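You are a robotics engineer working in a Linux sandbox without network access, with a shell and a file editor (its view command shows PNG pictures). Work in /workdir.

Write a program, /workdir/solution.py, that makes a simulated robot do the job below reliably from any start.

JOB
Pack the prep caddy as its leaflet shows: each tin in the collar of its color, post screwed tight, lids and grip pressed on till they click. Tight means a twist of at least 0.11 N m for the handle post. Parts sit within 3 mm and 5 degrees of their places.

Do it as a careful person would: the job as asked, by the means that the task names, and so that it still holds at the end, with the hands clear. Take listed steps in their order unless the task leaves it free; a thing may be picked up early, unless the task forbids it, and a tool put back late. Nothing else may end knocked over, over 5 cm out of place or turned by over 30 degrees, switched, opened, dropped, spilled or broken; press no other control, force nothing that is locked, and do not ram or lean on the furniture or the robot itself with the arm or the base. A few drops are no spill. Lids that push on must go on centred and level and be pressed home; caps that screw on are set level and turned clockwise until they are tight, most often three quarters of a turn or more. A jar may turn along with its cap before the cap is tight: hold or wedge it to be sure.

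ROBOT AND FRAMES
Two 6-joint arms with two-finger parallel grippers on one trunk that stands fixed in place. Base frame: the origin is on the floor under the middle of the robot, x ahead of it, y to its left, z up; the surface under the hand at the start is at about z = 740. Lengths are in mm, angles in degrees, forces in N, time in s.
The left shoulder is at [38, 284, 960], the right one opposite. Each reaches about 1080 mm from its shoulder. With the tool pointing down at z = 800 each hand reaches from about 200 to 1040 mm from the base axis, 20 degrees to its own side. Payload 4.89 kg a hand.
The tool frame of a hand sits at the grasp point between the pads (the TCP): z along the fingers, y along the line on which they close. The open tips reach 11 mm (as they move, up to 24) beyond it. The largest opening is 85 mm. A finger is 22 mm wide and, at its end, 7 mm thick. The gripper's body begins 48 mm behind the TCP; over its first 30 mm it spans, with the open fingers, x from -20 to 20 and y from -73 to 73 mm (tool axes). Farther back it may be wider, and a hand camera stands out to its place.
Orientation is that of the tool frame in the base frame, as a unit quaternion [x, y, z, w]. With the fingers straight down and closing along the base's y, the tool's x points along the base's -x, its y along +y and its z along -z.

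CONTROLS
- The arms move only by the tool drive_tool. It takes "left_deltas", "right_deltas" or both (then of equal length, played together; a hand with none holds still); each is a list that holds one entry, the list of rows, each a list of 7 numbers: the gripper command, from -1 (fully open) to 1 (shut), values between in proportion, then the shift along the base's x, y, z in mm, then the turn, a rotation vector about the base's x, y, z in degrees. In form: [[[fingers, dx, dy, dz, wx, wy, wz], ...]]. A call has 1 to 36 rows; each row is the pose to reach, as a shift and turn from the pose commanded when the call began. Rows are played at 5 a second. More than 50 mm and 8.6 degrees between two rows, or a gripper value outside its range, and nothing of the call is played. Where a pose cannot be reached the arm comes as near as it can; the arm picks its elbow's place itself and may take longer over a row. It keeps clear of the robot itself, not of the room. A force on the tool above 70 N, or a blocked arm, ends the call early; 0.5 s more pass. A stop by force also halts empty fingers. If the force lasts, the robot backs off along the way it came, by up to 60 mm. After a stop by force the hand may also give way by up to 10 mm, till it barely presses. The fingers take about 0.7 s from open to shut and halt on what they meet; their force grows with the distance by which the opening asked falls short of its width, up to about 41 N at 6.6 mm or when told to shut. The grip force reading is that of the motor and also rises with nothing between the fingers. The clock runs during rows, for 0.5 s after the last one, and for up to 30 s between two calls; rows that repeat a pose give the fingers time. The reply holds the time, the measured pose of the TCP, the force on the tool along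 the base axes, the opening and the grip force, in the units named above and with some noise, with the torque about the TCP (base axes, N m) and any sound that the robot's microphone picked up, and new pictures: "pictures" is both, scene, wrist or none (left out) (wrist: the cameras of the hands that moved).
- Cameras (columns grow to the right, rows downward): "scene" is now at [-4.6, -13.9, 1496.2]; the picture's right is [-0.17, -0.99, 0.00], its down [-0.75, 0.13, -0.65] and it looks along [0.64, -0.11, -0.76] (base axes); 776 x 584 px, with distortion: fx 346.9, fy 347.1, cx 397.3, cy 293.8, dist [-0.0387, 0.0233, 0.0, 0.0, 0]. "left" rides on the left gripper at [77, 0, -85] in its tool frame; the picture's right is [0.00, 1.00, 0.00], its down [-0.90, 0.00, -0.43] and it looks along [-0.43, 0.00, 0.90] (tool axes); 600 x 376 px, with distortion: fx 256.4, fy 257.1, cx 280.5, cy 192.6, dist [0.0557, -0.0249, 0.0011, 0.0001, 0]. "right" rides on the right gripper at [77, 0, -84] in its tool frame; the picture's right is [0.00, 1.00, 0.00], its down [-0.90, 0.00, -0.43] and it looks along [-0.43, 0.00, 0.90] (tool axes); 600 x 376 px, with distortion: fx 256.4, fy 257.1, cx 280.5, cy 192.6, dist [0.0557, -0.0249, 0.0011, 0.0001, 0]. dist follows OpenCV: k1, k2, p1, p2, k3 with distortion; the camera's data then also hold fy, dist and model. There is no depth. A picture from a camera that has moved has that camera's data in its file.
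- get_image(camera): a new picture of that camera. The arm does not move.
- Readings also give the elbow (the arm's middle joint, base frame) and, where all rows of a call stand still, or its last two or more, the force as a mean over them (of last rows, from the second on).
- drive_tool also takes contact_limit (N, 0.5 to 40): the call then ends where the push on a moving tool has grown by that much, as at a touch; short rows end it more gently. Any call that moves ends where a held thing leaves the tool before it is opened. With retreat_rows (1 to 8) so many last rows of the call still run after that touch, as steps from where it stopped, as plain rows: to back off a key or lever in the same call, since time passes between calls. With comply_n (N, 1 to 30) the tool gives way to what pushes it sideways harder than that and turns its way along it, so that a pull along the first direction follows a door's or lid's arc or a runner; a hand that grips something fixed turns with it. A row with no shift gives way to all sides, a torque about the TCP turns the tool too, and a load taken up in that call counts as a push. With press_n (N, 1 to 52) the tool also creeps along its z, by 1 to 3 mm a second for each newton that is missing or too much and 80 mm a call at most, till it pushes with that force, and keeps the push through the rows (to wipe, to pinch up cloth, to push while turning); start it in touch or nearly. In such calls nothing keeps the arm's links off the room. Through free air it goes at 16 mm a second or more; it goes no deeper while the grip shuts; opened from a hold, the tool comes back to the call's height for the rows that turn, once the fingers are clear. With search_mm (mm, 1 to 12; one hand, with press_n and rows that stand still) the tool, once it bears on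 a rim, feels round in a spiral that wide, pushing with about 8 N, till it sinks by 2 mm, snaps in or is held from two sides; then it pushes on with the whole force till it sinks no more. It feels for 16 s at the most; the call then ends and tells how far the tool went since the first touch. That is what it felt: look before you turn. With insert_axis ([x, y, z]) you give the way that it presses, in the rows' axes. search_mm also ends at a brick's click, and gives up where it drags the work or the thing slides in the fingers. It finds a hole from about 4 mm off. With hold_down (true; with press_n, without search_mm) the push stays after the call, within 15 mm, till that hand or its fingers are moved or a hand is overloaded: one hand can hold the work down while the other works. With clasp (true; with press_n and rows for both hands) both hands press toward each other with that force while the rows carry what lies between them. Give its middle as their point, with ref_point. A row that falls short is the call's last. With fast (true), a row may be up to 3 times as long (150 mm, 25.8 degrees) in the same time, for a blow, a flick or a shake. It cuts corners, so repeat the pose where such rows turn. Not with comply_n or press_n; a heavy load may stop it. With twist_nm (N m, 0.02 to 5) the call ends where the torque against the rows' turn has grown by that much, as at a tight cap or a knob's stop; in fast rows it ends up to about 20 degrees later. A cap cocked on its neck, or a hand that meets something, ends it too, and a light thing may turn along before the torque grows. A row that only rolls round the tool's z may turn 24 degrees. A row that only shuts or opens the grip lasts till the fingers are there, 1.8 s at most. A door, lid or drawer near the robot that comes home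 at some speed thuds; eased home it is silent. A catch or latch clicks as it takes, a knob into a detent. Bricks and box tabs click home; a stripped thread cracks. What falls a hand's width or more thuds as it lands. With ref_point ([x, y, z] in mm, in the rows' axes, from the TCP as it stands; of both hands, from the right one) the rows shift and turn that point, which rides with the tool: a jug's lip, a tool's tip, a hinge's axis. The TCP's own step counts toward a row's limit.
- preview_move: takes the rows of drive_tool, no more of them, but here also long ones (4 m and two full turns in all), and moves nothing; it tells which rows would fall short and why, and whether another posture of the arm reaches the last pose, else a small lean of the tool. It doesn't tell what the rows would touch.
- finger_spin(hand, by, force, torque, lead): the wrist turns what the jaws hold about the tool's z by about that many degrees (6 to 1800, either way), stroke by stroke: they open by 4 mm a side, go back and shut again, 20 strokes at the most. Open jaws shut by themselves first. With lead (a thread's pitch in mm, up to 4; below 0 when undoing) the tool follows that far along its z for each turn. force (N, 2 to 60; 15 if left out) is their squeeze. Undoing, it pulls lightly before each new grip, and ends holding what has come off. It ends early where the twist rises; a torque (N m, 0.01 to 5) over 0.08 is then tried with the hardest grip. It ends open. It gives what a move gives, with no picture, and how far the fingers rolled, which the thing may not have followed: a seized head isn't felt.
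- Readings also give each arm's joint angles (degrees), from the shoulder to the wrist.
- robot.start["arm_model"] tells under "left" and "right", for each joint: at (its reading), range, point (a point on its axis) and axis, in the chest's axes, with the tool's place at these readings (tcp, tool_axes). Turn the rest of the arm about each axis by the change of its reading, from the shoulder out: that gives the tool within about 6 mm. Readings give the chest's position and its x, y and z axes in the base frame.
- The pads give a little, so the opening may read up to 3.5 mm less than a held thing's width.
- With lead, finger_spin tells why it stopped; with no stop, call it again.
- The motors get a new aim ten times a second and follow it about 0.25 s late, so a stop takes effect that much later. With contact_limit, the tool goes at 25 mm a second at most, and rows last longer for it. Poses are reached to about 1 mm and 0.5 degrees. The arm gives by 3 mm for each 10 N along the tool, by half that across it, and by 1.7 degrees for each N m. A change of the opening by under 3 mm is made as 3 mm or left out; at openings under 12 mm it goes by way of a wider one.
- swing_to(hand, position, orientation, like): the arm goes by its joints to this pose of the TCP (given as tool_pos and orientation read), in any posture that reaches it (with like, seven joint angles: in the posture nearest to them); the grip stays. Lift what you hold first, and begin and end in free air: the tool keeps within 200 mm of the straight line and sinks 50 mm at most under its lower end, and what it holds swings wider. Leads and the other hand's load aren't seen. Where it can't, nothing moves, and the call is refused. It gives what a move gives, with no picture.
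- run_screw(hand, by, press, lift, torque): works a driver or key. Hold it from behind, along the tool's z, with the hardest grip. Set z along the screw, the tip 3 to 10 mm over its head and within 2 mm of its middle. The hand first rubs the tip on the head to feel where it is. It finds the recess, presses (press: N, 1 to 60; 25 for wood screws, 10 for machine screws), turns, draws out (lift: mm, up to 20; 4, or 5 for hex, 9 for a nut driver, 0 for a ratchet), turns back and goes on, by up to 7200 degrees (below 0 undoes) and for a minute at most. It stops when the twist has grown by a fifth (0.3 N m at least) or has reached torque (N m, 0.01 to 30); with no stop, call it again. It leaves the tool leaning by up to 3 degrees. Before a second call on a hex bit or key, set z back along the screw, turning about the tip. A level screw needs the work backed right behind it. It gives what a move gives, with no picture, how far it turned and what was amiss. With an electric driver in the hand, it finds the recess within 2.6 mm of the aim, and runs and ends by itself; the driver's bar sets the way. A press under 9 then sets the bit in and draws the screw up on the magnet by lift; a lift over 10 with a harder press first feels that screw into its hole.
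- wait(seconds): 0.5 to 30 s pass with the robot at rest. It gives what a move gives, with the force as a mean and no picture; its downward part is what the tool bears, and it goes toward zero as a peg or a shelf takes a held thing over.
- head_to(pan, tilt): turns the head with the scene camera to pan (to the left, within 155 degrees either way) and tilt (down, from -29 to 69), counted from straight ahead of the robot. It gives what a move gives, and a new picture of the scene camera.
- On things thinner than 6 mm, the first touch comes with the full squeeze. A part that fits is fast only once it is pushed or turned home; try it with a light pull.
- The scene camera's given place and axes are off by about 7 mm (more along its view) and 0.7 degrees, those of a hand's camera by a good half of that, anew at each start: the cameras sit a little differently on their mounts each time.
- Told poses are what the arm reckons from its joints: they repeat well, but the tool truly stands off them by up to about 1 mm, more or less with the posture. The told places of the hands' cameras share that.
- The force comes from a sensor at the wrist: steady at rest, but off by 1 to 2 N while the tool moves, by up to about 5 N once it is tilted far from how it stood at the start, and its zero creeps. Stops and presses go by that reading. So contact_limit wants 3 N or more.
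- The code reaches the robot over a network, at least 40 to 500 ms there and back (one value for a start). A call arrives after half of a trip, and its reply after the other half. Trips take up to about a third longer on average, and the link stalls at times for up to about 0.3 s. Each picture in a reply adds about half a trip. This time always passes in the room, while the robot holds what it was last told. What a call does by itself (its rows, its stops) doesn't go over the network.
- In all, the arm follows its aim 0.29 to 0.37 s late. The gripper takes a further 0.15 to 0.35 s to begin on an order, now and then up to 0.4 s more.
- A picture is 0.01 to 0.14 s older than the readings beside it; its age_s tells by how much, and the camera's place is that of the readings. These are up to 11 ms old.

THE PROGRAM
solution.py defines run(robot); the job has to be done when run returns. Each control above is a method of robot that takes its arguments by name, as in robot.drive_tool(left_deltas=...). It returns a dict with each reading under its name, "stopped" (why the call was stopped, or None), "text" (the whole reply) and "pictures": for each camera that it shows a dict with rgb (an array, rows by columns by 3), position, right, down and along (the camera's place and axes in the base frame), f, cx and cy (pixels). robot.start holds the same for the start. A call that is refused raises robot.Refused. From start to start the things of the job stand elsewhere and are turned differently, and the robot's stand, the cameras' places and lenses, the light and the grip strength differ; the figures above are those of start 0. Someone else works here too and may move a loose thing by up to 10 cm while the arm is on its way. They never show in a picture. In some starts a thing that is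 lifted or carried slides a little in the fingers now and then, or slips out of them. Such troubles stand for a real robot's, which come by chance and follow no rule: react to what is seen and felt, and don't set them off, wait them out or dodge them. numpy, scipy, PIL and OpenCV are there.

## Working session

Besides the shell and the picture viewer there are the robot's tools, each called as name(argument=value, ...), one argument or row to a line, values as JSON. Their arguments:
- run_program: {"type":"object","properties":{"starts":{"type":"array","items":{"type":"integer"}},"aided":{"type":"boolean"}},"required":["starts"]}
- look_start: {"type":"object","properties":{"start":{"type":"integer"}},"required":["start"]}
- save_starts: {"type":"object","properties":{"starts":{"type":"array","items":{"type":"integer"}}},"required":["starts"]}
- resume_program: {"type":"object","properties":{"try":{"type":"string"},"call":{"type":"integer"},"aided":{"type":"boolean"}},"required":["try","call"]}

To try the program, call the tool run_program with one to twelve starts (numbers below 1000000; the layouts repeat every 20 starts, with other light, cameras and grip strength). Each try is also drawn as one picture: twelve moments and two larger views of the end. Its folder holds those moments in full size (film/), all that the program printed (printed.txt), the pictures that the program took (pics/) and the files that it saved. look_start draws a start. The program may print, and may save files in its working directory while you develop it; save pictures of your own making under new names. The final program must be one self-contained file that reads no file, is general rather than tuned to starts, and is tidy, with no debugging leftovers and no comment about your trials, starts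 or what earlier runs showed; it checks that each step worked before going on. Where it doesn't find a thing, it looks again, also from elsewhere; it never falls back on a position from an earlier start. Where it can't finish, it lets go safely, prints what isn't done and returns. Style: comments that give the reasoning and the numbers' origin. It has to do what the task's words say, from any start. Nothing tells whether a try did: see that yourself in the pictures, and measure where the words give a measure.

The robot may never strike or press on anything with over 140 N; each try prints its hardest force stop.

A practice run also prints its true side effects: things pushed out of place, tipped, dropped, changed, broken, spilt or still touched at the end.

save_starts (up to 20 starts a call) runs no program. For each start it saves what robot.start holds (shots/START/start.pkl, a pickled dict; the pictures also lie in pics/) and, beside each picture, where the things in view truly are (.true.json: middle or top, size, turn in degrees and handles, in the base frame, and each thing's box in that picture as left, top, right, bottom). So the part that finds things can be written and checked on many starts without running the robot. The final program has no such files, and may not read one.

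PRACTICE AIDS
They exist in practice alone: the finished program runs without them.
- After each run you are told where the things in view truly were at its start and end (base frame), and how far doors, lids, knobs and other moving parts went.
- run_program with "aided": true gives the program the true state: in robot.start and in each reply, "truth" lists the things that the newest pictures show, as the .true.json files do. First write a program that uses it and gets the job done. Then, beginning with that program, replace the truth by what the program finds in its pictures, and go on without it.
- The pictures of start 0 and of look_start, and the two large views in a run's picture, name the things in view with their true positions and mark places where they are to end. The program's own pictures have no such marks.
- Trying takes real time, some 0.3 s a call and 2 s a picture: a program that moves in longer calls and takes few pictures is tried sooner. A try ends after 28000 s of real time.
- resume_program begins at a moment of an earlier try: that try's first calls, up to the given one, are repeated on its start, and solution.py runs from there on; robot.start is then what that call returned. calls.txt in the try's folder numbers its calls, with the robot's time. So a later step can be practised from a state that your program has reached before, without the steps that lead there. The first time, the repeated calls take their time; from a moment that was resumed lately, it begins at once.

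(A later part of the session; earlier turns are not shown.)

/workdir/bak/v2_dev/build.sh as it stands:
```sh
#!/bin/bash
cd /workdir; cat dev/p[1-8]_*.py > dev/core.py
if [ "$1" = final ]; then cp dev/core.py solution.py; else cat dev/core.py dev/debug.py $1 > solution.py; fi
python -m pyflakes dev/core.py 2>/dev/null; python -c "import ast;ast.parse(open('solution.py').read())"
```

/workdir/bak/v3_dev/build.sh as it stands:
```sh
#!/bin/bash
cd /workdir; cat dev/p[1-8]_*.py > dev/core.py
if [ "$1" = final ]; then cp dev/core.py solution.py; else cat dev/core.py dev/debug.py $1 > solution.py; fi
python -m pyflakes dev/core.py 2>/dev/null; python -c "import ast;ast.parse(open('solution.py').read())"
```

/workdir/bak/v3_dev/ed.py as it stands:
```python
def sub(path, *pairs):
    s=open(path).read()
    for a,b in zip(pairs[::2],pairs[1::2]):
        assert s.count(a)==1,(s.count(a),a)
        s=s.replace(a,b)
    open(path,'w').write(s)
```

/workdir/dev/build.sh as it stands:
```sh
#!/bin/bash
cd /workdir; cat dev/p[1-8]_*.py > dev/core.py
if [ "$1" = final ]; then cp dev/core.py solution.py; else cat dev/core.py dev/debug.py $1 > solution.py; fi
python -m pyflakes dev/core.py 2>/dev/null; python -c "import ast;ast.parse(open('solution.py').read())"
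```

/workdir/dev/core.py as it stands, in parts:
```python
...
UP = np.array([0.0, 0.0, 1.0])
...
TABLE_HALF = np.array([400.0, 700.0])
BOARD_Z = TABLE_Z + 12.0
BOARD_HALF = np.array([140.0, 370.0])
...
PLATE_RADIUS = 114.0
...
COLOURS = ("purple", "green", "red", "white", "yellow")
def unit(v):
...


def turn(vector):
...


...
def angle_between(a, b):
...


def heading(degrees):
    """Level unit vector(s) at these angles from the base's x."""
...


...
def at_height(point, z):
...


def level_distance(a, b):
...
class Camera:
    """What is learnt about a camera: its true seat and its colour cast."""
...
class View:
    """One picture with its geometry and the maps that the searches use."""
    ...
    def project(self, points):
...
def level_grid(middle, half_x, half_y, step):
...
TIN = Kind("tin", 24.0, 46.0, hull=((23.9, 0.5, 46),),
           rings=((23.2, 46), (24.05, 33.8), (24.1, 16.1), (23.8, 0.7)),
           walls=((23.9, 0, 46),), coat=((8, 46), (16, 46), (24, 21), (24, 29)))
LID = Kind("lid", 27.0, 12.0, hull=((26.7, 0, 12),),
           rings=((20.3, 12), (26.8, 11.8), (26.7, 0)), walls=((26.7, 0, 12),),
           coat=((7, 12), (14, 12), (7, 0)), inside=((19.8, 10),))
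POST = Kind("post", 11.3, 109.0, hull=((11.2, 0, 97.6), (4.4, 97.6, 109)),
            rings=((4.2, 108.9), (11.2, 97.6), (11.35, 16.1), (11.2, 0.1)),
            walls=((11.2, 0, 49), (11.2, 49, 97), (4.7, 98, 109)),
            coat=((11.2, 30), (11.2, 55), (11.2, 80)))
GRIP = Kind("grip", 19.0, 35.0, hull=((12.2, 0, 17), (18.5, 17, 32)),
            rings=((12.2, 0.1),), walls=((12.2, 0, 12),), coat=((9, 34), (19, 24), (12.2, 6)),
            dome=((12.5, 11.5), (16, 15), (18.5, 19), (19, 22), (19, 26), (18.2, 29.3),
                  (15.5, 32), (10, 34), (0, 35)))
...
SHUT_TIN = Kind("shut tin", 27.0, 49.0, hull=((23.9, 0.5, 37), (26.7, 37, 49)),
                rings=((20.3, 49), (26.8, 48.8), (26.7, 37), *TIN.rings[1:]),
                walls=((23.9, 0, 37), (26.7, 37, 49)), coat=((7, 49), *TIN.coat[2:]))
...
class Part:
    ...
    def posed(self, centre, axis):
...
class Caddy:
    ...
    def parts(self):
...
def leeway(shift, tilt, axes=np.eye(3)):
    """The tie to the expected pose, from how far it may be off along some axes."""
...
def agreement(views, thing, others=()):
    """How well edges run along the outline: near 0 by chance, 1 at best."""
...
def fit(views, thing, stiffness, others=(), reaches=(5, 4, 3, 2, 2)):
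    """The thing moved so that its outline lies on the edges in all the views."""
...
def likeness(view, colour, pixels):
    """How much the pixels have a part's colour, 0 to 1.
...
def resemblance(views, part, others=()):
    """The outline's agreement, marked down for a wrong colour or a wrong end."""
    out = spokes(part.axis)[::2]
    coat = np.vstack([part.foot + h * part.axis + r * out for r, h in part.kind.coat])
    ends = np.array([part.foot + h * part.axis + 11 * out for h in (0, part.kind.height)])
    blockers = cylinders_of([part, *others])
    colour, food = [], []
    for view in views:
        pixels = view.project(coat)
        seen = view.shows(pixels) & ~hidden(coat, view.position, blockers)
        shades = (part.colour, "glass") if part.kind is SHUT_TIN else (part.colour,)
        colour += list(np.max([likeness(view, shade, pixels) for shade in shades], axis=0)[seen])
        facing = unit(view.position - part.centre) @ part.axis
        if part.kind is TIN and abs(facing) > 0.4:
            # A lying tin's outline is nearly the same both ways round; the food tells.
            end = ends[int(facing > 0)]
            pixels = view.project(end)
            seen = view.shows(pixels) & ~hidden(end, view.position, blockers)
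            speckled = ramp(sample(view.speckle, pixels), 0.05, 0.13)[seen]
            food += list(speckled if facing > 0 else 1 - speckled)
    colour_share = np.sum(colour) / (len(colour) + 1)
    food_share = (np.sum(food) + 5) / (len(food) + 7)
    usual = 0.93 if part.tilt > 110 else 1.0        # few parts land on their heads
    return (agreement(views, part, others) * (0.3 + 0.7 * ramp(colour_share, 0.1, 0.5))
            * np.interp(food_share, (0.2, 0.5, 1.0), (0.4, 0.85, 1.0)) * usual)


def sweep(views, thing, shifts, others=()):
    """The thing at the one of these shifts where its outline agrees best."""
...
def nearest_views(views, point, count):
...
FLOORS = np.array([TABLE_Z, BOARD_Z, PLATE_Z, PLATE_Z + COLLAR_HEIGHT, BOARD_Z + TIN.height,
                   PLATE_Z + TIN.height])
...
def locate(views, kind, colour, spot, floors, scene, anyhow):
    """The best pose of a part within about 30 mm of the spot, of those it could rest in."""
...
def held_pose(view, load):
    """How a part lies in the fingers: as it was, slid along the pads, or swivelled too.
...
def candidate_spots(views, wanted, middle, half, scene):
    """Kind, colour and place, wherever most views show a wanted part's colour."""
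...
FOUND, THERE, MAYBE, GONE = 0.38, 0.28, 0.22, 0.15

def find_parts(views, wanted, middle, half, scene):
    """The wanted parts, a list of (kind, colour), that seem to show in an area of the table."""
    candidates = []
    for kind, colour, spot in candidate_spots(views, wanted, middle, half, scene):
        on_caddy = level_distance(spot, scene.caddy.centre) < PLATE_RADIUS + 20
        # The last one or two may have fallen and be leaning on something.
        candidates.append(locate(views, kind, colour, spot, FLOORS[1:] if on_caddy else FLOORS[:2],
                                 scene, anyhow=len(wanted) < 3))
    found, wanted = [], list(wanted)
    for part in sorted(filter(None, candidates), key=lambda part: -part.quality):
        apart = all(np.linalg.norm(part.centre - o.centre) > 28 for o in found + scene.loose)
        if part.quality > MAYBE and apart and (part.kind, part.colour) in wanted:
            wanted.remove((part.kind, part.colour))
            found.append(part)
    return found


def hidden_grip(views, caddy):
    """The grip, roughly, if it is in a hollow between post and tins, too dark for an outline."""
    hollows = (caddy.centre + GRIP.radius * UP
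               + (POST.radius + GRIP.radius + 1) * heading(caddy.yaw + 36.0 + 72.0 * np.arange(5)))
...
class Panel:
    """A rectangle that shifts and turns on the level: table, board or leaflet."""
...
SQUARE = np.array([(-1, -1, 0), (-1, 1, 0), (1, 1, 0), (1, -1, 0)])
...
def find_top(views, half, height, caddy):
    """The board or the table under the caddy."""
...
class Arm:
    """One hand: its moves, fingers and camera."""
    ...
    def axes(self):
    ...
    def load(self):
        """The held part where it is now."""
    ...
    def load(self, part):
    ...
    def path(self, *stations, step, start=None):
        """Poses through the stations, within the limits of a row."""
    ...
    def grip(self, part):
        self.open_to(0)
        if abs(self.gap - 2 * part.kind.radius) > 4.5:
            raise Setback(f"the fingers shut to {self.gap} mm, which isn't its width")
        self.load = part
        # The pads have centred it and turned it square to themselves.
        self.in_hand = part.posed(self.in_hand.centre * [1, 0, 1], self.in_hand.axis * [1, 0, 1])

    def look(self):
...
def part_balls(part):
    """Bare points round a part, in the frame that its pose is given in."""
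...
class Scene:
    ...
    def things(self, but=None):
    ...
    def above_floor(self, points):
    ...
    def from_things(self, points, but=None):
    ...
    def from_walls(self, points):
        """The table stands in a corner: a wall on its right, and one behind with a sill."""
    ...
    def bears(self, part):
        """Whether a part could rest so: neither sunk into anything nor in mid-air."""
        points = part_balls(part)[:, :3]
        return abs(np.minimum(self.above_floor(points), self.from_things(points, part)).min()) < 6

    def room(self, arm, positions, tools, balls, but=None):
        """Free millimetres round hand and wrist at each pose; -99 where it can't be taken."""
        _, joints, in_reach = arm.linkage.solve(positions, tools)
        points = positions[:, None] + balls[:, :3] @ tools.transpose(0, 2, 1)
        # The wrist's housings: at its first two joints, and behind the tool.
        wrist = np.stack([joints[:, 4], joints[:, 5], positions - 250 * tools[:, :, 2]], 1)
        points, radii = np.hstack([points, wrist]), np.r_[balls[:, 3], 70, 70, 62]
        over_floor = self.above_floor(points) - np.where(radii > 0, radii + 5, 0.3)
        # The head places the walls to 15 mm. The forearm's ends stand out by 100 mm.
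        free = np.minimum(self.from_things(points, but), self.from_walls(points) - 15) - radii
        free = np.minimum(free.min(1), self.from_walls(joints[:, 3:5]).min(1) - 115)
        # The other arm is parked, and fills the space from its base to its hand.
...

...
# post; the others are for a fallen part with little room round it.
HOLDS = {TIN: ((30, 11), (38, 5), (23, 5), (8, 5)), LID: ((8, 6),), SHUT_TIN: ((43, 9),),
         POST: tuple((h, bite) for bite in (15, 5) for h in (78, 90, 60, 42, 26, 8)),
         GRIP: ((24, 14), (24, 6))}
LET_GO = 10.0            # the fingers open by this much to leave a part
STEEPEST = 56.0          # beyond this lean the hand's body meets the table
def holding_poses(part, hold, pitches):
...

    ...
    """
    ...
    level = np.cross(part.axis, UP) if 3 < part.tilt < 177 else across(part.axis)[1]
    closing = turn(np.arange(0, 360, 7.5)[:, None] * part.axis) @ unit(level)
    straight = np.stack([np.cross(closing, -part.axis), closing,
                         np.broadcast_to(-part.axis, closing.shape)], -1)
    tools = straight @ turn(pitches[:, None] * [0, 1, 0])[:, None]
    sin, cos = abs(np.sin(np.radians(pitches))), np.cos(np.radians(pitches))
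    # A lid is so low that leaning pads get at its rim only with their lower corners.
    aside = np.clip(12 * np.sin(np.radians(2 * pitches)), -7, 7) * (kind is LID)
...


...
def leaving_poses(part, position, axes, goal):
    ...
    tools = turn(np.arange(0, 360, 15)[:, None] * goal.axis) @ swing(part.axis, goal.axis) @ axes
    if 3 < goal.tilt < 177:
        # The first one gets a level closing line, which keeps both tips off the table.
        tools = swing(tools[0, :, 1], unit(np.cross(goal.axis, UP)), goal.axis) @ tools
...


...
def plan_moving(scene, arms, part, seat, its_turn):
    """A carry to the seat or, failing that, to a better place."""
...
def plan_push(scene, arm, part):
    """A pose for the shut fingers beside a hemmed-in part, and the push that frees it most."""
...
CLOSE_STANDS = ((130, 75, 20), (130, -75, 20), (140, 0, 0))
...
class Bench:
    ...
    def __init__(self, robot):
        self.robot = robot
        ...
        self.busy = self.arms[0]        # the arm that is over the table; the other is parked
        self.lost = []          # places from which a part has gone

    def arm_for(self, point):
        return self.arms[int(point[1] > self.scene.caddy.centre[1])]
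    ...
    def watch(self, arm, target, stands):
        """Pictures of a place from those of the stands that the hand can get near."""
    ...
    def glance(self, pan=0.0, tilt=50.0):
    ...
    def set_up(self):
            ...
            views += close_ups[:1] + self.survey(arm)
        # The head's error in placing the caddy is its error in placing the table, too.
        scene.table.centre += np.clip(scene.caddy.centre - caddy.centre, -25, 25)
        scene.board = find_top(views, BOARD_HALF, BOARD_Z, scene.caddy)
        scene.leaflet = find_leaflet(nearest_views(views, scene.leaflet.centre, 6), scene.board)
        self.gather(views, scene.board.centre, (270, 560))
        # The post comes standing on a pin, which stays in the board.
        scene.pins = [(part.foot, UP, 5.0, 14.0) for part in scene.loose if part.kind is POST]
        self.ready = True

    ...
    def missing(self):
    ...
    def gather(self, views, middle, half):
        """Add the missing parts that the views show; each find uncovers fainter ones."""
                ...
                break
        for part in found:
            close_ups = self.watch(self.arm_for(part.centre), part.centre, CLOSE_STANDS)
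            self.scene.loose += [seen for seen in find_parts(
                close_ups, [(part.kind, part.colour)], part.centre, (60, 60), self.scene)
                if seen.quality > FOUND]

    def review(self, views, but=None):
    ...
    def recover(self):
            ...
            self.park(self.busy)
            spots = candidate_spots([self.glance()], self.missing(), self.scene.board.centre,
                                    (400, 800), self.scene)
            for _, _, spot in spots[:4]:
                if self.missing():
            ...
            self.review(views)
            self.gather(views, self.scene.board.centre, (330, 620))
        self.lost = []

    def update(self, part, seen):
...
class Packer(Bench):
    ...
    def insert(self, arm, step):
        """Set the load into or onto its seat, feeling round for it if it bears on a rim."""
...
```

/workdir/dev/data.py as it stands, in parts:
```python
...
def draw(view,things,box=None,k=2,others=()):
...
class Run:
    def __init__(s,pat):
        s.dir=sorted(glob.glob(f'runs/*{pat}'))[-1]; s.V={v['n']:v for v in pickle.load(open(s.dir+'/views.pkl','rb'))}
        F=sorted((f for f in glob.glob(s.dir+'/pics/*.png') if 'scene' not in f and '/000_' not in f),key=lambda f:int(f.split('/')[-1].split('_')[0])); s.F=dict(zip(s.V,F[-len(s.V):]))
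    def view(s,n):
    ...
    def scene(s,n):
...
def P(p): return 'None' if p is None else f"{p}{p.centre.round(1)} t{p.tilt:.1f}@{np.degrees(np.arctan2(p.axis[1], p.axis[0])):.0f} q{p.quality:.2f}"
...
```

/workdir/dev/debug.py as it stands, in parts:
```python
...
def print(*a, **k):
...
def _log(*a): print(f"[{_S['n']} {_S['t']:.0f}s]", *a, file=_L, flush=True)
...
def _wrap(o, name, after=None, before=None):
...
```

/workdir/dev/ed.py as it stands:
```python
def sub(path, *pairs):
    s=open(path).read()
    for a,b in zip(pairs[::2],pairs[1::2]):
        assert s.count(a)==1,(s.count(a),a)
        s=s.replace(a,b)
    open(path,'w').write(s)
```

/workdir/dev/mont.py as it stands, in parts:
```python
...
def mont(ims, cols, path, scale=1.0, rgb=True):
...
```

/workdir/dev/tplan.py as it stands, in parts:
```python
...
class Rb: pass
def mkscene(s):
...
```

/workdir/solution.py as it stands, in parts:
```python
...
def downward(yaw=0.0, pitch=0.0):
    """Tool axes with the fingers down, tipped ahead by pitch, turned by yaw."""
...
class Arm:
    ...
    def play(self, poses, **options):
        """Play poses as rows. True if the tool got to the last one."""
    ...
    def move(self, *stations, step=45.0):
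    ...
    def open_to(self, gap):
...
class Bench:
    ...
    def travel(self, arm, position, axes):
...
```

```bash
cd /workdir && cat > dev/t2009.py <<'E'
from data import *
import core
R=Run('022_start2009')
def mkview(f,gap=85):
    cam='left' if 'left' in f else 'right'
    ref=[v for v in R.V.values() if v['cam']==cam][-1]
    A=np.column_stack([ref['pic'][k] for k in('right','down','along')]); p,T,_=ref['tool']
    j=json.load(open(f[:-3]+'json')); B=np.column_stack([j[k] for k in('right','down','along')])
    M=B@A.T; c=Camera(); c.seat,c.cast=ref['seat'],ref['cast']
    return View(dict(j,rgb=cv2.imread(f)[...,::-1].copy()),c,(j['position']+M@(p-ref['pic']['position']),M@T,gap))
def views(*ns): return [mkview(glob.glob(f'runs/021_start2009/pics/{n}_*.png')[0]) for n in ns]
n=[n for n,v in R.V.items() if len(v['caddy'][2])==4][0]
sc=R.scene(n); sc.loose=[p for p in sc.loose if p.kind is not TIN]
W=[(TIN,'white')]
if __name__=='__main__':
  print(sc.table.centre,sc.leaflet.centre)
  for ns,mid,half in [((223,225,227),(740,215,752),(200,200)),((273,276,278),(780,330,752),(200,200)),((280,282),(976,263,752),(60,60)),((285,288,290),(557,-45,752),(60,60)),((246,248,250,252,254,256,260,262,264,266,268,270),sc.board.centre,(330,620))]:
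    V=views(*ns); print(ns,[P(p) for p in find_parts(V,W,np.array(mid,float),half,sc)])
    for k,c,s in candidate_spots(V,W,np.array(mid,float),half,sc):
        on=level_distance(s,sc.caddy.centre)<PLATE_RADIUS+20
        p=locate(V,k,c,s,FLOORS[1:] if on else FLOORS[:2],sc,True); print('    spot',s,P(p), p and round(agreement(nearest_views(V,p.centre,4),p,sc.things()),2))
E
python dev/t2009.py
```

```text
[575.06 -39.85 739.99] [783.34  20.93 740.  ]
(223, 225, 227) []
    spot [924. 267. 810.] white tin[957.4 264.3 769.2] t29.1@-4 q0.18 0.22
    spot [540.  15. 810.] white tin[561.3  37.1 782.2] t26.0@91 q0.07 0.38
    spot [828. 235. 772.] None None
(273, 276, 278) ['white tin[992.9 437.3 773.3] t42.3@0 q0.23']
    spot [980. 262. 772.] white tin[963.  263.7 763. ] t0.0@-71 q0.16 0.22
    spot [980. 438. 772.] white tin[992.9 437.3 773.3] t42.3@0 q0.23 0.26
    spot [952. 426. 810.] None None
(280, 282) ['white tin[974.4 263.8 763.9] t90.0@90 q0.34']
    spot [972. 259. 772.] white tin[974.4 263.8 763.9] t90.0@90 q0.34 0.4
    spot [928. 267. 810.] white tin[948.1 252.7 783.3] t66.4@134 q0.15 0.2
    spot [1036.  231.  810.] white tin[1012.1  243.1  784.7] t136.0@-3 q0.10 0.13
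(285, 288, 290) ['white tin[557.5 -45.  791. ] t0.0@-23 q0.50']
    spot [561. -49. 810.] white tin[557.5 -45.  791. ] t0.0@-23 q0.50 0.76
(246, 248, 250, 252, 254, 256, 260, 262, 264, 266, 268, 270) []
    spot [ 895.33 -187.25  772.  ] None None
    spot [ 951.33 -467.25  810.  ] None None
    spot [ 951.33 -355.25  810.  ] white tin[ 989.2 -348.2  774.1] t42.6@-166 q0.12 0.23
```

```bash
cd /workdir; cat > dev/tconf.py <<'E'
from data import *
import collections,os
M=collections.defaultdict(list)
for d in sorted(glob.glob('runs/01[049]_*')+glob.glob('runs/022_*')):
    if not os.path.exists(d+'/views.pkl'): continue
    R=Run(d[5:]); ns=list(R.V)
    first=[n for n in ns if len(R.V[n]['loose'])==12][0]; sc=R.scene(first)
    V=[R.view(n) for n in ns if n<first and R.V[n]['cam']=='left'][:12]; V=V[:1]+V[6:]
    for p in sc.loose:
        if p.kind is TIN:
            v=nearest_views(V,p.centre,4); o=sc.things(p)
            M['survey',p.colour].append([resemblance(v,replace(p,colour=c),o)/agreement(v,p,o) for c in COLOURS])
    for n in ns:
        v=R.V[n]
        if v['load'] and v['load'][0]=='tin' and 'hover' in v['where']:
            w=R.view(n); p=held_pose(w,R.load(n))
            M['held',p.colour].append([resemblance([w],replace(p,colour=c))/agreement([w],p) for c in COLOURS])
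print(COLOURS)
for k in sorted(M):
    a=np.array(M[k]); i=COLOURS.index(k[1]); print(k,len(a),'own min %.2f'%a[:,i].min(),'max as',a.max(0),'least margin %.2f'%(a[:,i]-np.delete(a,i,1).max(1)).min())
E
python dev/tconf.py
```

```text
('purple', 'green', 'red', 'white', 'yellow')
('held', 'green') 26 own min 0.97 max as [0.29 0.98 0.29 0.29 0.29] least margin 0.68
('held', 'purple') 34 own min 0.88 max as [0.98 0.29 0.29 0.71 0.29] least margin 0.17
('held', 'red') 28 own min 0.65 max as [0.29 0.29 0.98 0.29 0.29] least margin 0.37
('held', 'white') 36 own min 0.27 max as [0.29 0.29 0.29 0.98 0.29] least margin 0.00
('held', 'yellow') 31 own min 0.98 max as [0.29 0.29 0.29 0.34 0.98] least margin 0.64
('survey', 'green') 27 own min 0.99 max as [0.3  0.99 0.3  0.3  0.31] least margin 0.68
('survey', 'purple') 27 own min 0.65 max as [0.99 0.3  0.3  0.59 0.3 ] least margin 0.12
('survey', 'red') 27 own min 0.91 max as [0.3  0.3  0.99 0.3  0.3 ] least margin 0.64
('survey', 'white') 27 own min 0.58 max as [0.3  0.3  0.3  0.99 0.3 ] least margin 0.41
('survey', 'yellow') 27 own min 0.99 max as [0.3  0.3  0.3  0.3  0.99] least margin 0.70
```

```bash
cd /workdir && grep -h "] board" runs/01[4-9]_*/log.txt runs/022*/log.txt | sed 's/.*table//' | tr '\n' ';'; cat > /tmp/w.py <<'E'
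import sys; sys.path.insert(0,'dev')
from t2009 import *
V=views(280,282); p=find_parts(V,W,np.array([976,263,752.]),(60,60),sc)[0]
ims=[]
for v in V:
    im=draw(v,[p],k=2)
    for x,c in ((993,(255,0,0)),(1003,(0,255,0))):
        for u in v.project(np.array([[x,y,740] for y in range(200,560,12)],float)): cv2.circle(im,tuple(np.round(u*2).astype(int)),1,c,-1)
    ims.append(np.clip(im[120:480,250:950]*1.6,0,255).astype(np.uint8))
mont(ims,2,'/tmp/sheet.png')
E
python /tmp/w.py; cat dev/tmc.py | head -40
```

```text
 [-29.1  -1.8 -12. ] 0.1 0.46; [-24.   -1.7 -12. ] 0.5 0.51; [-25.9  -1.8 -12. ] -0.1 0.46; [-34.5  -3.1 -12. ] 0.8 0.44; [-22.   15.8 -12. ] -0.2 0.41; [-30.5   5.6 -12. ] 0.4 0.62; [-21.9  -6.7 -12. ] 0.9 0.51; [-30.6  -0.9 -12. ] -0.1 0.57; [-28.9  -1.4 -12. ] 0.1 0.46; [-26.  -2. -12.] -0.0 0.47; [-30.4   5.7 -12. ] 0.4 0.62; [-24.3  -2.7 -12. ] 0.2 0.5; [-28.8  -1.2 -12. ] 0.1 0.46; [-24.2  -2.8 -12. ] 0.2 0.5; [-29.   -1.6 -12. ] 0.1 0.46; [-19.3  -5.6 -12. ] -0.3 0.36; [-25.5  -3.1 -12. ] -0.2 0.54; [-26.5  -6.4 -12. ] 0.4 0.52; [-24.2  -4.6 -12. ] -0.1 0.44; [-29.2  -2.9 -12. ] 0.9 0.54; [-20.9  -8.9 -12. ] 0.8 0.43; [-31.1  10.1 -12. ] 0.1 0.52; [-27.7   4.8 -12. ] 0.2 0.54; [-28.3  14.9 -12. ] -0.5 0.52; [-46.3   7.4 -12. ] -0.5 0.35;from tplan import *
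rng=np.random.default_rng(int(sys.argv[1])); from collections import Counter; C=Counter()
for it in range(int(sys.argv[2])):
    s=int(rng.integers(20)); r=Rb(); r.start=pickle.load(open(f'shots/{s}/start.pkl','rb')); arms=[Arm(r,'right'),Arm(r,'left')]; sc=mkscene(s)
    kind,tilt=[(TIN,90),(TIN,180),(LID,180),(POST,90),(GRIP,72),(GRIP,100)][eval(sys.argv[3])]
    k=rng.choice([i for i,x in enumerate(STEPS) if x[0] is kind])
    for job in STEPS[:k+1]:
        seat=sc.caddy.seat(*job); part=[p for p in sc.loose if (p.kind,p.colour)==(seat.kind,seat.colour)][0]; sc.loose.remove(part)
    sc.caddy.fitted=STEPS[:k]
    while True:
        a=np.sin(np.radians(tilt))*heading(rng.uniform(0,360))+np.cos(np.radians(tilt))*UP; t=rng.random()*.6; p=part.centre*(1-t)+t*seat.centre+rng.normal(0,70,3)
        q=part.posed(at_height(p,(TABLE_Z if sc.beyond_board(p)>0 else BOARD_Z)+(resting_height(kind,a) )),a); pts=part_balls(q)[:,:3]
        if sc.from_things(pts).min()>0 and (kind is GRIP or sc.above_floor(pts).min()>-1) and sc.from_walls(pts).min()>0: break
    sc.loose.append(q); part=q; n=0
    res=''; pts0=sc.from_things(pts,q).min()
    for i in range(5):
        pl=plan_moving(sc,arms,part,seat,True)
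        if pl and pl.goal is seat: break
        if pl: res+='r'; sc.loose[-1]=part=pl.goal; continue
        try: sh=plan_push(sc,arms[int(part.centre[1]>sc.caddy.centre[1])],part)[2]
        except Setback: res+='NO'; break
        res+='p'; sc.loose[-1]=part=part.posed(part.centre+sh*5/6,part.axis)
    C[kind.name,tilt,res]+=1
    if 'p' in res or 'NO' in res: print(s,P(q),(q.centre-sc.caddy.centre)[:2].round(),'free',pts0.round(),res,flush=True)
    if time.process_time()>400: break
print(sorted(C.items(),key=str))
```

View /tmp/sheet.png

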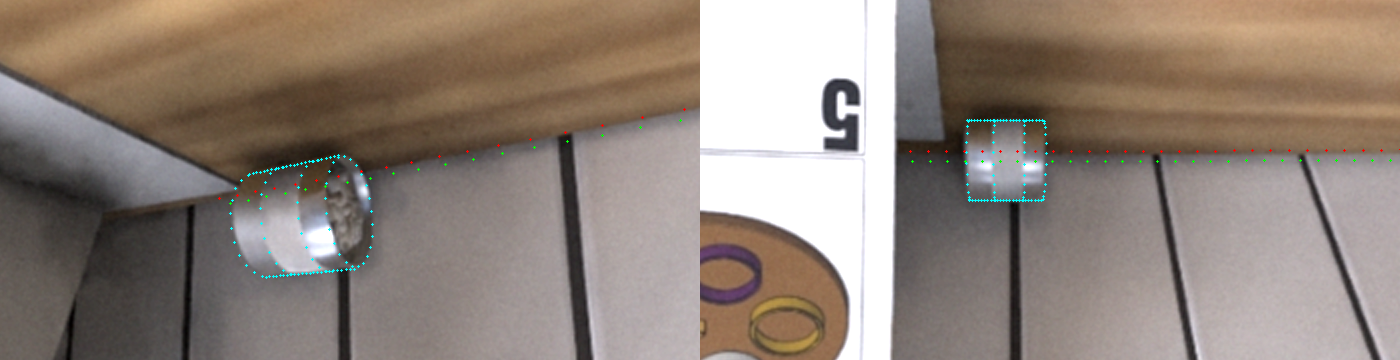

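```bash
cd /workdir && cat > /tmp/e.py <<'E'
import sys; sys.path.insert(0,'dev')
from ed import sub
sub('dev/p4_find.py',
"""        colour += list(np.max([likeness(view, shade, pixels) for shade in shades], axis=0)[seen])
""",
"""        match = np.max([likeness(view, shade, pixels) for shade in shades], axis=0)
        if part.colour == "white":
            # Diced onion is half white too; its purple flecks give it away.
            match -= 2 * likeness(view, "purple", pixels)
        colour += list(match[seen])
""",
"""def find_parts(views, wanted, middle, half, scene):
    \"\"\"The wanted parts, a list of (kind, colour), that seem to show in an area of the table.\"\"\"
""",
"""def find_parts(views, wanted, middle, half, scene):
    \"\"\"What looks like the wanted parts, a list of (kind, colour), in an area; the best first.\"\"\"
""",
"""    found, wanted = [], list(wanted)
    for part in sorted(filter(None, candidates), key=lambda part: -part.quality):
        apart = all(np.linalg.norm(part.centre - o.centre) > 28 for o in found + scene.loose)
        if part.quality > MAYBE and apart and (part.kind, part.colour) in wanted:
            wanted.remove((part.kind, part.colour))
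            found.append(part)
    return found
""",
"""    found, wanted = [], list(wanted)
    for part in sorted(filter(None, candidates), key=lambda part: -part.quality):
        # A known part mustn't be taken for another. The middle of a fitted one may
        # be as near as a lid is thick.
        known = [*product(found + scene.loose, [28]), *product(scene.caddy.parts(), [10])]
        if (all(np.linalg.norm(part.centre - other.centre) > least for other, least in known)
                and (part.kind, part.colour) in wanted):
            found.append(part)
            if part.quality > FOUND:
                wanted.remove((part.kind, part.colour))
    return found
""")
E
python /tmp/e.py && cat dev/p[1-8]_*.py > dev/core.py && cat > dev/ttable.py <<'E'
from data import *
import os
for d in sorted(glob.glob('runs/01[49]_*')+glob.glob('runs/022_*')):
    R=Run(d[5:]); ns=list(R.V)
    first=[n for n in ns if len(R.V[n]['loose'])==12][0]; sc=R.scene(first); V=[]
    for h in('right','left'):
        hs=[n for n in ns if n<first and R.V[n]['cam']==h][:12]; vs=[R.view(n) for n in hs]
        for v in vs: v.camera=vs[-1].camera
        V+=vs[:1]+vs[6:]
    t=sweep(V,replace(sc.table,yaw=sc.board.yaw),level_grid([0,0,0],30,30,2).reshape(-1,3)); f=fit(V,t,leeway((3,3,.01),(.001,.001,.3)))
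    print(d[5:],sc.board.centre[:2].round(),(sc.table.centre-sc.board.centre)[:2].round(),(t.centre-sc.board.centre)[:2].round(),(f.centre-sc.board.centre)[:2].round(1),round(f.yaw,1),round(f.quality,2),round(sc.board.yaw,1))
E
python dev/ttable.py & python dev/tconf.py | grep -E "purple|white"; wait
```

```text
014_start53 [623.   5.] [-29.  -2.] [-29.  -6.] [-27.1  -6.1] -0.0 0.51 -0.1
014_start54 [771. -46.] [-24.  -2.] [-28.  -4.] [-26.2  -4. ] 0.0 0.49 -0.0
014_start55 [721.   3.] [-26.  -2.] [-26.  -4.] [-26.   -4.6] 0.1 0.45 0.1
014_start56 [770.  54.] [-34.  -3.] [-24.  -5.] [-24.7  -5.4] 0.0 0.5 0.1
014_start57 [671.  54.] [-22.  16.] [-28.  -4.] [-25.7  -3.7] -0.0 0.47 -0.1
014_start58 [772. -47.] [-30.   6.] [-26.  -4.] [-26.   -4.4] 0.0 0.52 0.0
014_start59 [722. -45.] [-22.  -7.] [-26.  -5.] [-26.   -4.2] 0.0 0.51 -0.0
019_start60 [622. -47.] [-19.  -6.] [-25.  -4.] [-25.6  -3.7] 0.0 0.5 0.0
019_start62 [771. -97.] [-25.  -3.] [-25.  -3.] [-25.5  -4.1] 0.0 0.47 0.1
019_start63 [622. -43.] [-27.  -6.] [-27.  -8.] [-25.8  -9.4] 0.0 0.5 -0.1
019_start65 [622.   2.] [-24.  -5.] [-26.  -5.] [-25.3  -4. ] -0.0 0.49 0.0
019_start66 [671. -46.] [-29.  -3.] [-27.  -3.] [-25.8  -3.4] 0.0 0.5 0.0
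019_start67 [621.   4.] [-21.  -9.] [-27.  -5.] [-25.9  -4.6] -0.0 0.5 -0.0
019_start69 [621. -46.] [-31.  10.] [-27.  -4.] [-26.1  -4.6] -0.1 0.43 -0.0
019_start71 [621. -47.] [-28.   5.] [-26.  -3.] [-25.2  -4.3] 0.1 0.51 0.1
022_start2006 [671. -46.] [-28.  15.] [-26.  -5.] [-25.6  -4.9] 0.0 0.52 0.0
022_start2009 [621. -47.] [-46.   7.] [-26.  -5.] [-25.8  -4.9] -0.1 0.5 -0.0
('purple', 'green', 'red', 'white', 'yellow')
('held', 'purple') 34 own min 0.88 max as [0.98 0.29 0.29 0.29 0.29] least margin 0.59
('held', 'white') 36 own min 0.27 max as [0.29 0.29 0.29 0.98 0.29] least margin 0.00
('survey', 'purple') 27 own min 0.65 max as [0.99 0.3  0.3  0.3  0.3 ] least margin 0.38
('survey', 'white') 27 own min 0.58 max as [0.3  0.3  0.3  0.99 0.3 ] least margin 0.41
```

```bash
cd /workdir && cat > /tmp/e.py <<'E'
import sys; sys.path.insert(0,'dev')
from ed import sub
sub('dev/p7_look.py',
"""        self.lost = []          # places from which a part has gone
""",
"""        self.lost = []          # places from which a part has gone
        self.keen = False       # whether the last search for a part was in vain
""",
"""        # The head's error in placing the caddy is its error in placing the table, too.
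        scene.table.centre += np.clip(scene.caddy.centre - caddy.centre, -25, 25)
        scene.board = find_top(views, BOARD_HALF, BOARD_Z, scene.caddy)
""",
"""        scene.board = find_top(views, BOARD_HALF, BOARD_Z, scene.caddy)
        # The head's error in placing the caddy is most of its error in placing the table.
        head_error = np.clip(scene.caddy.centre - caddy.centre, -25, 25)
        table = sweep(views, scene.table, level_grid(head_error, 30, 30, 2).reshape(-1, 3))
        scene.table = fit(views, table, leeway((3, 3, 0.01), (0.001, 0.001, 1)))
""",
"""        for part in found:
            close_ups = self.watch(self.arm_for(part.centre), part.centre, CLOSE_STANDS)
            self.scene.loose += [seen for seen in find_parts(
                close_ups, [(part.kind, part.colour)], part.centre, (60, 60), self.scene)
                if seen.quality > FOUND]
""",
"""        # What a whole search has missed may lie in deep shade, where outlines are faint.
        worth_a_look, enough = (GONE, THERE) if self.keen else (MAYBE, FOUND)
        for part in found:
            if part.quality > worth_a_look and (part.kind, part.colour) in self.missing():
                close_ups = self.watch(self.arm_for(part.centre), part.centre, CLOSE_STANDS)
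                self.scene.loose += [seen for seen in find_parts(
                    close_ups, [(part.kind, part.colour)], part.centre, (60, 60), self.scene)[:1]
                    if seen.quality > enough]
""",
"""            self.gather(views, self.scene.board.centre, (330, 620))
        self.lost = []
""",
"""            self.gather(views, self.scene.table.centre, TABLE_HALF)
        self.lost, self.keen = [], bool(self.missing())
""",
"""            spots = candidate_spots([self.glance()], self.missing(), self.scene.board.centre,
                                    (400, 800), self.scene)
""",
"""            spots = candidate_spots([self.glance()], self.missing(), self.scene.table.centre,
                                    TABLE_HALF, self.scene)
""")
sub('dev/p6_plan.py',
"""        # The head places the walls to 15 mm. The forearm's ends stand out by 100 mm.
        free = np.minimum(self.from_things(points, but), self.from_walls(points) - 15) - radii
""",
"""        # The walls are placed to 5 mm. The forearm's ends stand out by 100, and get 10 more.
        free = np.minimum(self.from_things(points, but), self.from_walls(points) - 5) - radii
""",
"""        points = part_balls(part)[:, :3]
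        return abs(np.minimum(self.above_floor(points), self.from_things(points, part)).min()) < 6
""",
"""        points = part_balls(part)[:, :3]
        gap = np.minimum(self.above_floor(points), self.from_things(points, part)).min()
        return abs(gap) < 6 and self.from_walls(points).min() > -15
""",
"""HOLDS = {TIN: ((30, 11), (38, 5), (23, 5), (8, 5)), LID: ((8, 6),), SHUT_TIN: ((43, 9),),
         POST: tuple((h, bite) for bite in (15, 5) for h in (78, 90, 60, 42, 26, 8)),
         GRIP: ((24, 14), (24, 6))}
""",
"""BY_ENDS = (23, 8)        # with the pads on its two ends, for a tin that has rolled to a wall
HOLDS = {TIN: ((30, 11), (38, 5), (23, 5), (8, 5), BY_ENDS), LID: ((8, 6),),
         POST: tuple((h, bite) for bite in (15, 5) for h in (78, 90, 60, 42, 26, 8)),
         GRIP: ((24, 14), (24, 6)), SHUT_TIN: ((43, 9),)}
""",
"""    closing = turn(np.arange(0, 360, 7.5)[:, None] * part.axis) @ unit(level)
""",
"""    closing = turn(np.arange(0, 360, 7.5)[:, None] * part.axis) @ unit(level)
    if hold is BY_ENDS:
        # A tin is about as long as it is wide, so it is taken as if it stood crosswise.
        closing = np.array([part.axis, -part.axis])
        part = part.posed(part.centre, np.cross(level, part.axis))
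""",
"""    if 3 < goal.tilt < 177:
""",
"""    if 3 < goal.tilt < 177 and abs(axes[:, 1] @ part.axis) < 0.7:
""")
sub('dev/p5_arm.py',
"""        self.in_hand = part.posed(self.in_hand.centre * [1, 0, 1], self.in_hand.axis * [1, 0, 1])
""",
"""        square = [0, 1, 0] if abs(self.in_hand.axis[1]) > 0.7 else [1, 0, 1]
        self.in_hand = part.posed(self.in_hand.centre * [1, 0, 1], self.in_hand.axis * square)
""")
E
python /tmp/e.py && cat dev/p[1-8]_*.py > dev/core.py && sed -n 1,14p dev/tplan.py | cut -c1-330 && cat > dev/twall.py <<'E'
from tplan import *
for s,off in [(9,(351,308)),(9,(351,345)),(9,(351,420)),(9,(340,500)),(17,(351,419)),(12,(351,420)),(2,(351,400)),(2,(300,400)),(5,(351,-400)),(5,(0,-680)),(5,(351,600))]:
    r=Rb(); r.start=pickle.load(open(f'shots/{s}/start.pkl','rb')); arms=[Arm(r,'right'),Arm(r,'left')]; sc=mkscene(s)
    sc.table=Panel(SQUARE*[*TABLE_HALF,0],sc.board.centre-[26,4,12])
    seat=sc.caddy.seat(TIN,'white'); part=[p for p in sc.loose if p.colour=='white'][0]; sc.loose.remove(part)
    part=part.posed(at_height(sc.caddy.centre+[*off,0],764),heading(91.0 if off[0] else 1.0)); sc.loose.append(part); res=''; t0=time.time()
    for i in range(5):
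        pl=plan_moving(sc,arms,part,seat,True)
        if pl and pl.goal is seat: res+='OK'; break
        if pl: res+=f"{'ENDS' if abs(pl.axes[:,1]@part.axis)>.7 else 'r'}(lean {angle_between(pl.axes[:,2],-UP):.0f} gap {pl.gap} -> t{pl.goal.tilt:.0f}) "; sc.loose[-1]=part=pl.goal; continue
        try: sh=plan_push(sc,arms[int(part.centre[1]>sc.caddy.centre[1])],part)[2]
        except Setback: res+='NO'; break
        res+='p '; sc.loose[-1]=part=part.posed(part.centre+sh*5/6,part.axis)
    print(s,sc.caddy.centre[:2],off,res,round(time.time()-t0),'s',flush=True)
E
python dev/twall.py
```

```text
from data import *
class Rb: pass
def mkscene(s):
    T=truth(s); post=[t for t in T if 'post' in t['name']][0]; c=at_height(np.array(post['centre'])+[-85,160,0],PLATE_Z)
    sc=Scene(Caddy(c,180.),None,None,Panel(SQUARE*[*TABLE_HALF,0],at_height(c-[30,0,0],TABLE_Z))); sc.board=Panel(SQUARE*[*BOARD_HALF,0],at_height(c,BOARD_Z)); sc.leaflet=Panel(LEAFLET_SHAPE,at_height(c+[150,0,0],TABLE_Z))
    for t in T:
        n=t['name'].split()[-1]
        if n=='leaflet': sc.leaflet.centre=at_height(np.array(t['centre'])-[95,0,0],TABLE_Z)
        if n not in NAMES: continue
        p=np.array(t['centre']); d=abs(p-c)[:2]-BOARD_HALF; o=np.zeros(3); o[d.argmax()]=np.sign((p-c)[d.argmax()])
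        a=np.radians(t['tilt']); sc.loose.append(Part(*NAMES[n],p,np.sin(a)*o+np.cos(a)*UP))
    return sc
def desc(pl,part):
    f=lambda R:f"l{angle_between(R[:,2],-UP):.0f}y{np.degrees(np.arctan2(-R[0,1],R[1,1])):.0f}"
9 [623. -45.] (351, 308) NO 5 s
9 [623. -45.] (351, 345) NO 5 s
9 [623. -45.] (351, 420) ENDS(lean 30 gap 70.0 -> t90) OK 14 s
9 [623. -45.] (340, 500) r(lean 51 gap 52.0 -> t0) OK 7 s
17 [673.  55.] (351, 419) ENDS(lean 30 gap 70.0 -> t90) OK 14 s
12 [723.   5.] (351, 420) ENDS(lean 30 gap 70.0 -> t90) OK 14 s
2 [773. -95.] (351, 400) NO 5 s
2 [773. -95.] (300, 400) r(lean 47 gap 70.0 -> t0) OK 7 s
5 [623.   5.] (351, -400) ENDS(lean 30 gap 70.0 -> t90) OK 14 s
5 [623.   5.] (0, -680) ENDS(lean 45 gap 70.0 -> t90) OK 15 s
5 [623.   5.] (351, 600) ENDS(lean 30 gap 70.0 -> t90) OK 14 s
```

```bash
cd /workdir && cat > dev/xroll.py <<'E'

def _roll(r, s):
    p = [p for p in s.scene.loose if p.kind is TIN and p.tilt > 60][0]; arm = s.arms[1]
    way = unit(np.cross(p.axis, UP)); way = way * np.sign(way[0])
    a = downward(0, 25); at = at_height(p.centre - 60 * way, 784)
    arm.open_to(0); s.travel(arm, at + 70 * UP, a); arm.move((at, a), step=15.0)
    arm.play([(at + way * d, a) for d in (8, 25, 55, 95, 135, 175)]); arm.move((arm.aim[0] + 100 * UP, a)); _log('ROLLED', way)
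_wrap(Bench, 'set_up', _roll)
E
dev/build.sh dev/xroll.py
```

```text
(no output)
```

run_program(
  starts=[77,72],
  aided=true,
)

```text
start 77: the program ran to its end; ended at 922 s after 346 calls; force stops 0; side effects: none; picture: runs/026_start77/film.png
truly, at the start (base frame, mm): tin of diced onion middle [594.0, 320.0, 775.0], turned 127.0 degrees; tin of diced poblano middle [748.0, 225.0, 775.0], turned -90.0 degrees; tin of diced chile middle [761.0, 383.0, 775.0], turned -24.0 degrees; tin of white beans middle [653.0, 474.0, 764.0], turned -176.0 degrees; tin of minced garlic middle [619.0, 221.0, 775.0], turned 50.0 degrees; window lid middle [537.0, -274.0, 758.0], turned 11.0 degrees; window lid middle [546.0, -145.0, 758.0], turned 31.0 degrees; window lid middle [673.0, -180.0, 758.0], turned -90.0 degrees; window lid middle [618.0, -294.0, 758.0], turned 104.0 degrees; window lid middle [807.0, -279.0, 758.0], turned 46.0 degrees; handle post middle [758.0, -105.0, 806.0], turned -90.0 degrees; ball grip middle [769.0, -161.0, 769.0], turned 163.0 degrees; prep caddy middle [673.0, 55.0, 767.0], turned -90.0 degrees; bamboo prep board middle [673.0, 55.0, 752.0], turned -90.0 degrees; caddy leaflet middle [926.0, 32.0, 873.0], turned -92.0 degrees
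truly, at the end (base frame, mm): tin of diced onion middle [608.0, 55.0, 791.0], turned 127.0 degrees; tin of diced poblano middle [653.0, -8.0, 791.0], turned -90.0 degrees; tin of diced chile middle [727.0, 16.0, 791.0], turned -24.0 degrees; tin of white beans middle [727.0, 94.0, 791.0], turned 18.0 degrees; tin of minced garlic middle [653.0, 118.0, 791.0], turned 50.0 degrees; window lid middle [653.0, 118.0, 811.0], turned 11.0 degrees; window lid middle [653.0, -8.0, 811.0], turned 30.0 degrees; window lid middle [608.0, 55.0, 811.0], turned -90.0 degrees; window lid middle [727.0, 94.0, 811.0], turned 104.0 degrees; window lid middle [727.0, 16.0, 811.0], turned 46.0 degrees; handle post middle [673.0, 55.0, 823.0], turned -89.0 degrees; ball grip middle [673.0, 55.0, 884.0], turned 163.0 degrees
Setback: something has been moved.
The caddy is packed.

start 72: the program ran to its end; ended at 1227 s after 447 calls; force stops 0; side effects: none; picture: runs/026_start72/film.png
truly, at the start (base frame, mm): tin of diced onion middle [881.0, 266.0, 769.0], turned 47.0 degrees; tin of diced poblano middle [814.0, 188.0, 775.0], turned -178.0 degrees; tin of diced chile middle [723.0, 245.0, 775.0], turned -90.0 degrees; tin of white beans middle [828.0, 425.0, 763.0], turned -180.0 degrees; tin of minced garlic middle [700.0, 165.0, 775.0], turned -45.0 degrees; window lid middle [638.0, -165.0, 758.0], turned -90.0 degrees; window lid middle [580.0, -240.0, 757.0], turned -23.0 degrees; window lid middle [843.0, -263.0, 758.0], turned 58.0 degrees; window lid middle [686.0, -339.0, 758.0], turned -13.0 degrees; window lid middle [838.0, -343.0, 758.0], turned 2.0 degrees; handle post middle [808.0, -155.0, 806.0], turned -90.0 degrees; ball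 grip middle [717.0, -152.0, 769.0], turned 61.0 degrees; prep caddy middle [723.0, 5.0, 767.0], turned -90.0 degrees; bamboo prep board middle [723.0, 5.0, 752.0], turned -90.0 degrees
truly, at the end (base frame, mm): tin of diced onion middle [656.0, 5.0, 791.0], turned 75.0 degrees; tin of diced poblano middle [703.0, -57.0, 791.0], turned -178.0 degrees; tin of diced chile middle [777.0, -34.0, 791.0], turned -90.0 degrees; tin of white beans middle [1076.0, 418.0, 764.0], turned 0.0 degrees; tin of minced garlic middle [703.0, 68.0, 791.0], turned -46.0 degrees; window lid middle [638.0, -165.0, 758.0], turned -90.0 degrees; window lid middle [580.0, -240.0, 757.0], turned -23.0 degrees; window lid middle [843.0, -263.0, 758.0], turned 58.0 degrees; window lid middle [686.0, -339.0, 758.0], turned -13.0 degrees; window lid middle [838.0, -343.0, 758.0], turned 2.0 degrees; handle post middle [808.0, -155.0, 806.0], turned -90.0 degrees; ball grip middle [717.0, -152.0, 769.0], turned 61.0 degrees
Setback: something has been moved.
Setback: there is no free way for the hand.
Setback: there is no free way for the hand.
Setback: there is no free way for the hand.
Setback: there is no free way for the hand.
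Setback: there is no free way for the hand.
Setback: there is no free way for the hand.
Setback: there is no free way for the hand.
Setback: there is no free way for the hand.
Setback: there is no free way for the hand.
Setback: there is no free way for the hand.
Setback: there is no free way for the hand.
Setback: there is no free way for the hand.
Setback: there is no free way for the hand.
Setback: there is no free way for the hand.
Setback: there is no free way for the hand.
Setback: there is no free way for the hand.
Setback: there is no free way for the hand.
Setback: there is no free way for the hand.
Setback: there is no free way for the hand.
Setback: there is no free way for the hand.
Setback: there is no free way for the hand.
Setback: there is no free way for the hand.
Setback: there is no free way for the hand.
Setback: there is no free way for the hand.
Setback: there is no free way for the hand.
Setback: there is no free way for the hand.
Setback: there is no free way for the hand.
Setback: there is no free way for the hand.
Not done: the tin of the white collar.
```

```bash
cd /workdir && cp bak/v3_final_solution.py solution.py; for d in runs/026_*; do echo == $d; grep -E "ROLLED|SETBACK|LOSE|found|RESTAGE|Error|END|\] board|DRAG" $d/log.txt | cut -c1-210 | head -30; done
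```

```text
== runs/026_start72
[53 113s] found 12 of 12 in 14 green tin[815.1 187.6 775. ] t0.0@151 q0.77; red tin[724.2 244.3 775. ] t0.0@136 q0.74; grip[ 717.9 -151.5  769.5] t0.0@122 q0.73; purple tin[882.4 265.3 769.2] t21.1@0 q0.69; pos
[53 113s] found 0 of 0 in 14 
[53 113s] board [722.3   2.3 752. ] leaflet [873.5   5.1 740. ] 0.76 table [-24.7  -4.1 -12. ] -0.0 0.49
[58 155s] ROLLED [ 1. -0.  0.]
[113 272s]   LOSE white tin[829.3 424.  763.9] t90.0@90 q0.51
[116 279s]   SETBACK something has been moved ['attempt', 'advance', 'carry', 'pick']
[124 300s] found 1 of 1 in 3 white tin[1076.3  424.1  763.9] t90.0@88 q0.48
[124 300s] found 0 of 0 in 3 
[150 368s]   plan left lean30 yaw-1 gap 70.0 cost 88 RESTAGE white tin[802.3 302.3 775.9] t90.0@120 q0.49 
[157 396s]   SETBACK there is no free way for the hand ['set_down', 'hover', 'travel', 'route']
[157 396s]   SETBACK there is no room for the hand ['free_hand', 'unloading_pose', 'placing_pose', 'handiest']
[157 396s]   SETBACK there is no room for the hand ['free_hand', 'unloading_pose', 'placing_pose', 'handiest']
[157 396s]   SETBACK there is no room for the hand ['free_hand', 'unloading_pose', 'placing_pose', 'handiest']
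[157 396s]   SETBACK there is no room for the hand ['free_hand', 'unloading_pose', 'placing_pose', 'handiest']
[157 396s]   SETBACK there is no room for the hand ['free_hand', 'unloading_pose', 'placing_pose', 'handiest']
[157 396s]   SETBACK there is no room for the hand ['free_hand', 'unloading_pose', 'placing_pose', 'handiest']
[157 396s]   SETBACK there is no room for the hand ['free_hand', 'unloading_pose', 'placing_pose', 'handiest']
[157 396s]   SETBACK there is no room for the hand ['free_hand', 'unloading_pose', 'placing_pose', 'handiest']
[157 396s]   SETBACK there is no room for the hand ['free_hand', 'unloading_pose', 'placing_pose', 'handiest']
[157 396s]   SETBACK there is no room for the hand ['free_hand', 'unloading_pose', 'placing_pose', 'handiest']
[157 396s]   SETBACK there is no free way for the hand ['attempt', 'free_hand', 'travel', 'route']
[166 414s] found 1 of 1 in 3 white tin[1076.6  424.1  763.9] t90.0@89 q0.46
[166 414s] found 0 of 0 in 3 
[172 432s]   plan left lean30 yaw-1 gap 70.0 cost 91 RESTAGE white tin[802.3 302.3 775.9] t90.0@120 q0.50 
[179 458s]   SETBACK there is no free way for the hand ['set_down', 'hover', 'travel', 'route']
[179 458s]   SETBACK there is no room for the hand ['free_hand', 'unloading_pose', 'placing_pose', 'handiest']
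[179 458s]   SETBACK there is no room for the hand ['free_hand', 'unloading_pose', 'placing_pose', 'handiest']
[179 458s]   SETBACK there is no room for the hand ['free_hand', 'unloading_pose', 'placing_pose', 'handiest']
[179 458s]   SETBACK there is no room for the hand ['free_hand', 'unloading_pose', 'placing_pose', 'handiest']
[179 458s]   SETBACK there is no room for the hand ['free_hand', 'unloading_pose', 'placing_pose', 'handiest']
== runs/026_start77
[53 116s] found 12 of 12 in 14 green tin[748.1 225.3 775. ] t0.0@-156 q0.76; red tin[760.2 383.3 775. ] t0.0@-65 q0.72; grip[ 768.4 -162.   769.5] t0.0@160 q0.72; lid[ 807.  -279.6  758. ] t0.0@-135 q0.66; purp
[53 116s] found 0 of 0 in 14 
[53 116s] board [671.2  54.  752. ] leaflet [832.5  36.4 740. ] 0.66 table [-25.2  -3.8 -12. ] 0.1 0.49
[58 160s] ROLLED [ 1.   0.1 -0. ]
[77 199s]   LOSE white tin[651.4 475.  763.9] t90.0@94 q0.49
[80 205s]   SETBACK something has been moved ['attempt', 'advance', 'carry', 'pick']
[88 225s] found 1 of 1 in 3 white tin[820.1 305.5 773.2] t43.2@1 q0.04
[94 246s] found 1 of 1 in 3 white tin[858.9 656.6 770.6] t64.9@-133 q0.09
[104 275s] found 1 of 1 in 3 white tin[931.1 477.6 763.9] t90.0@90 q0.51
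[104 275s] found 0 of 0 in 3 
[346 922s] END cpu 97 pics 89
```

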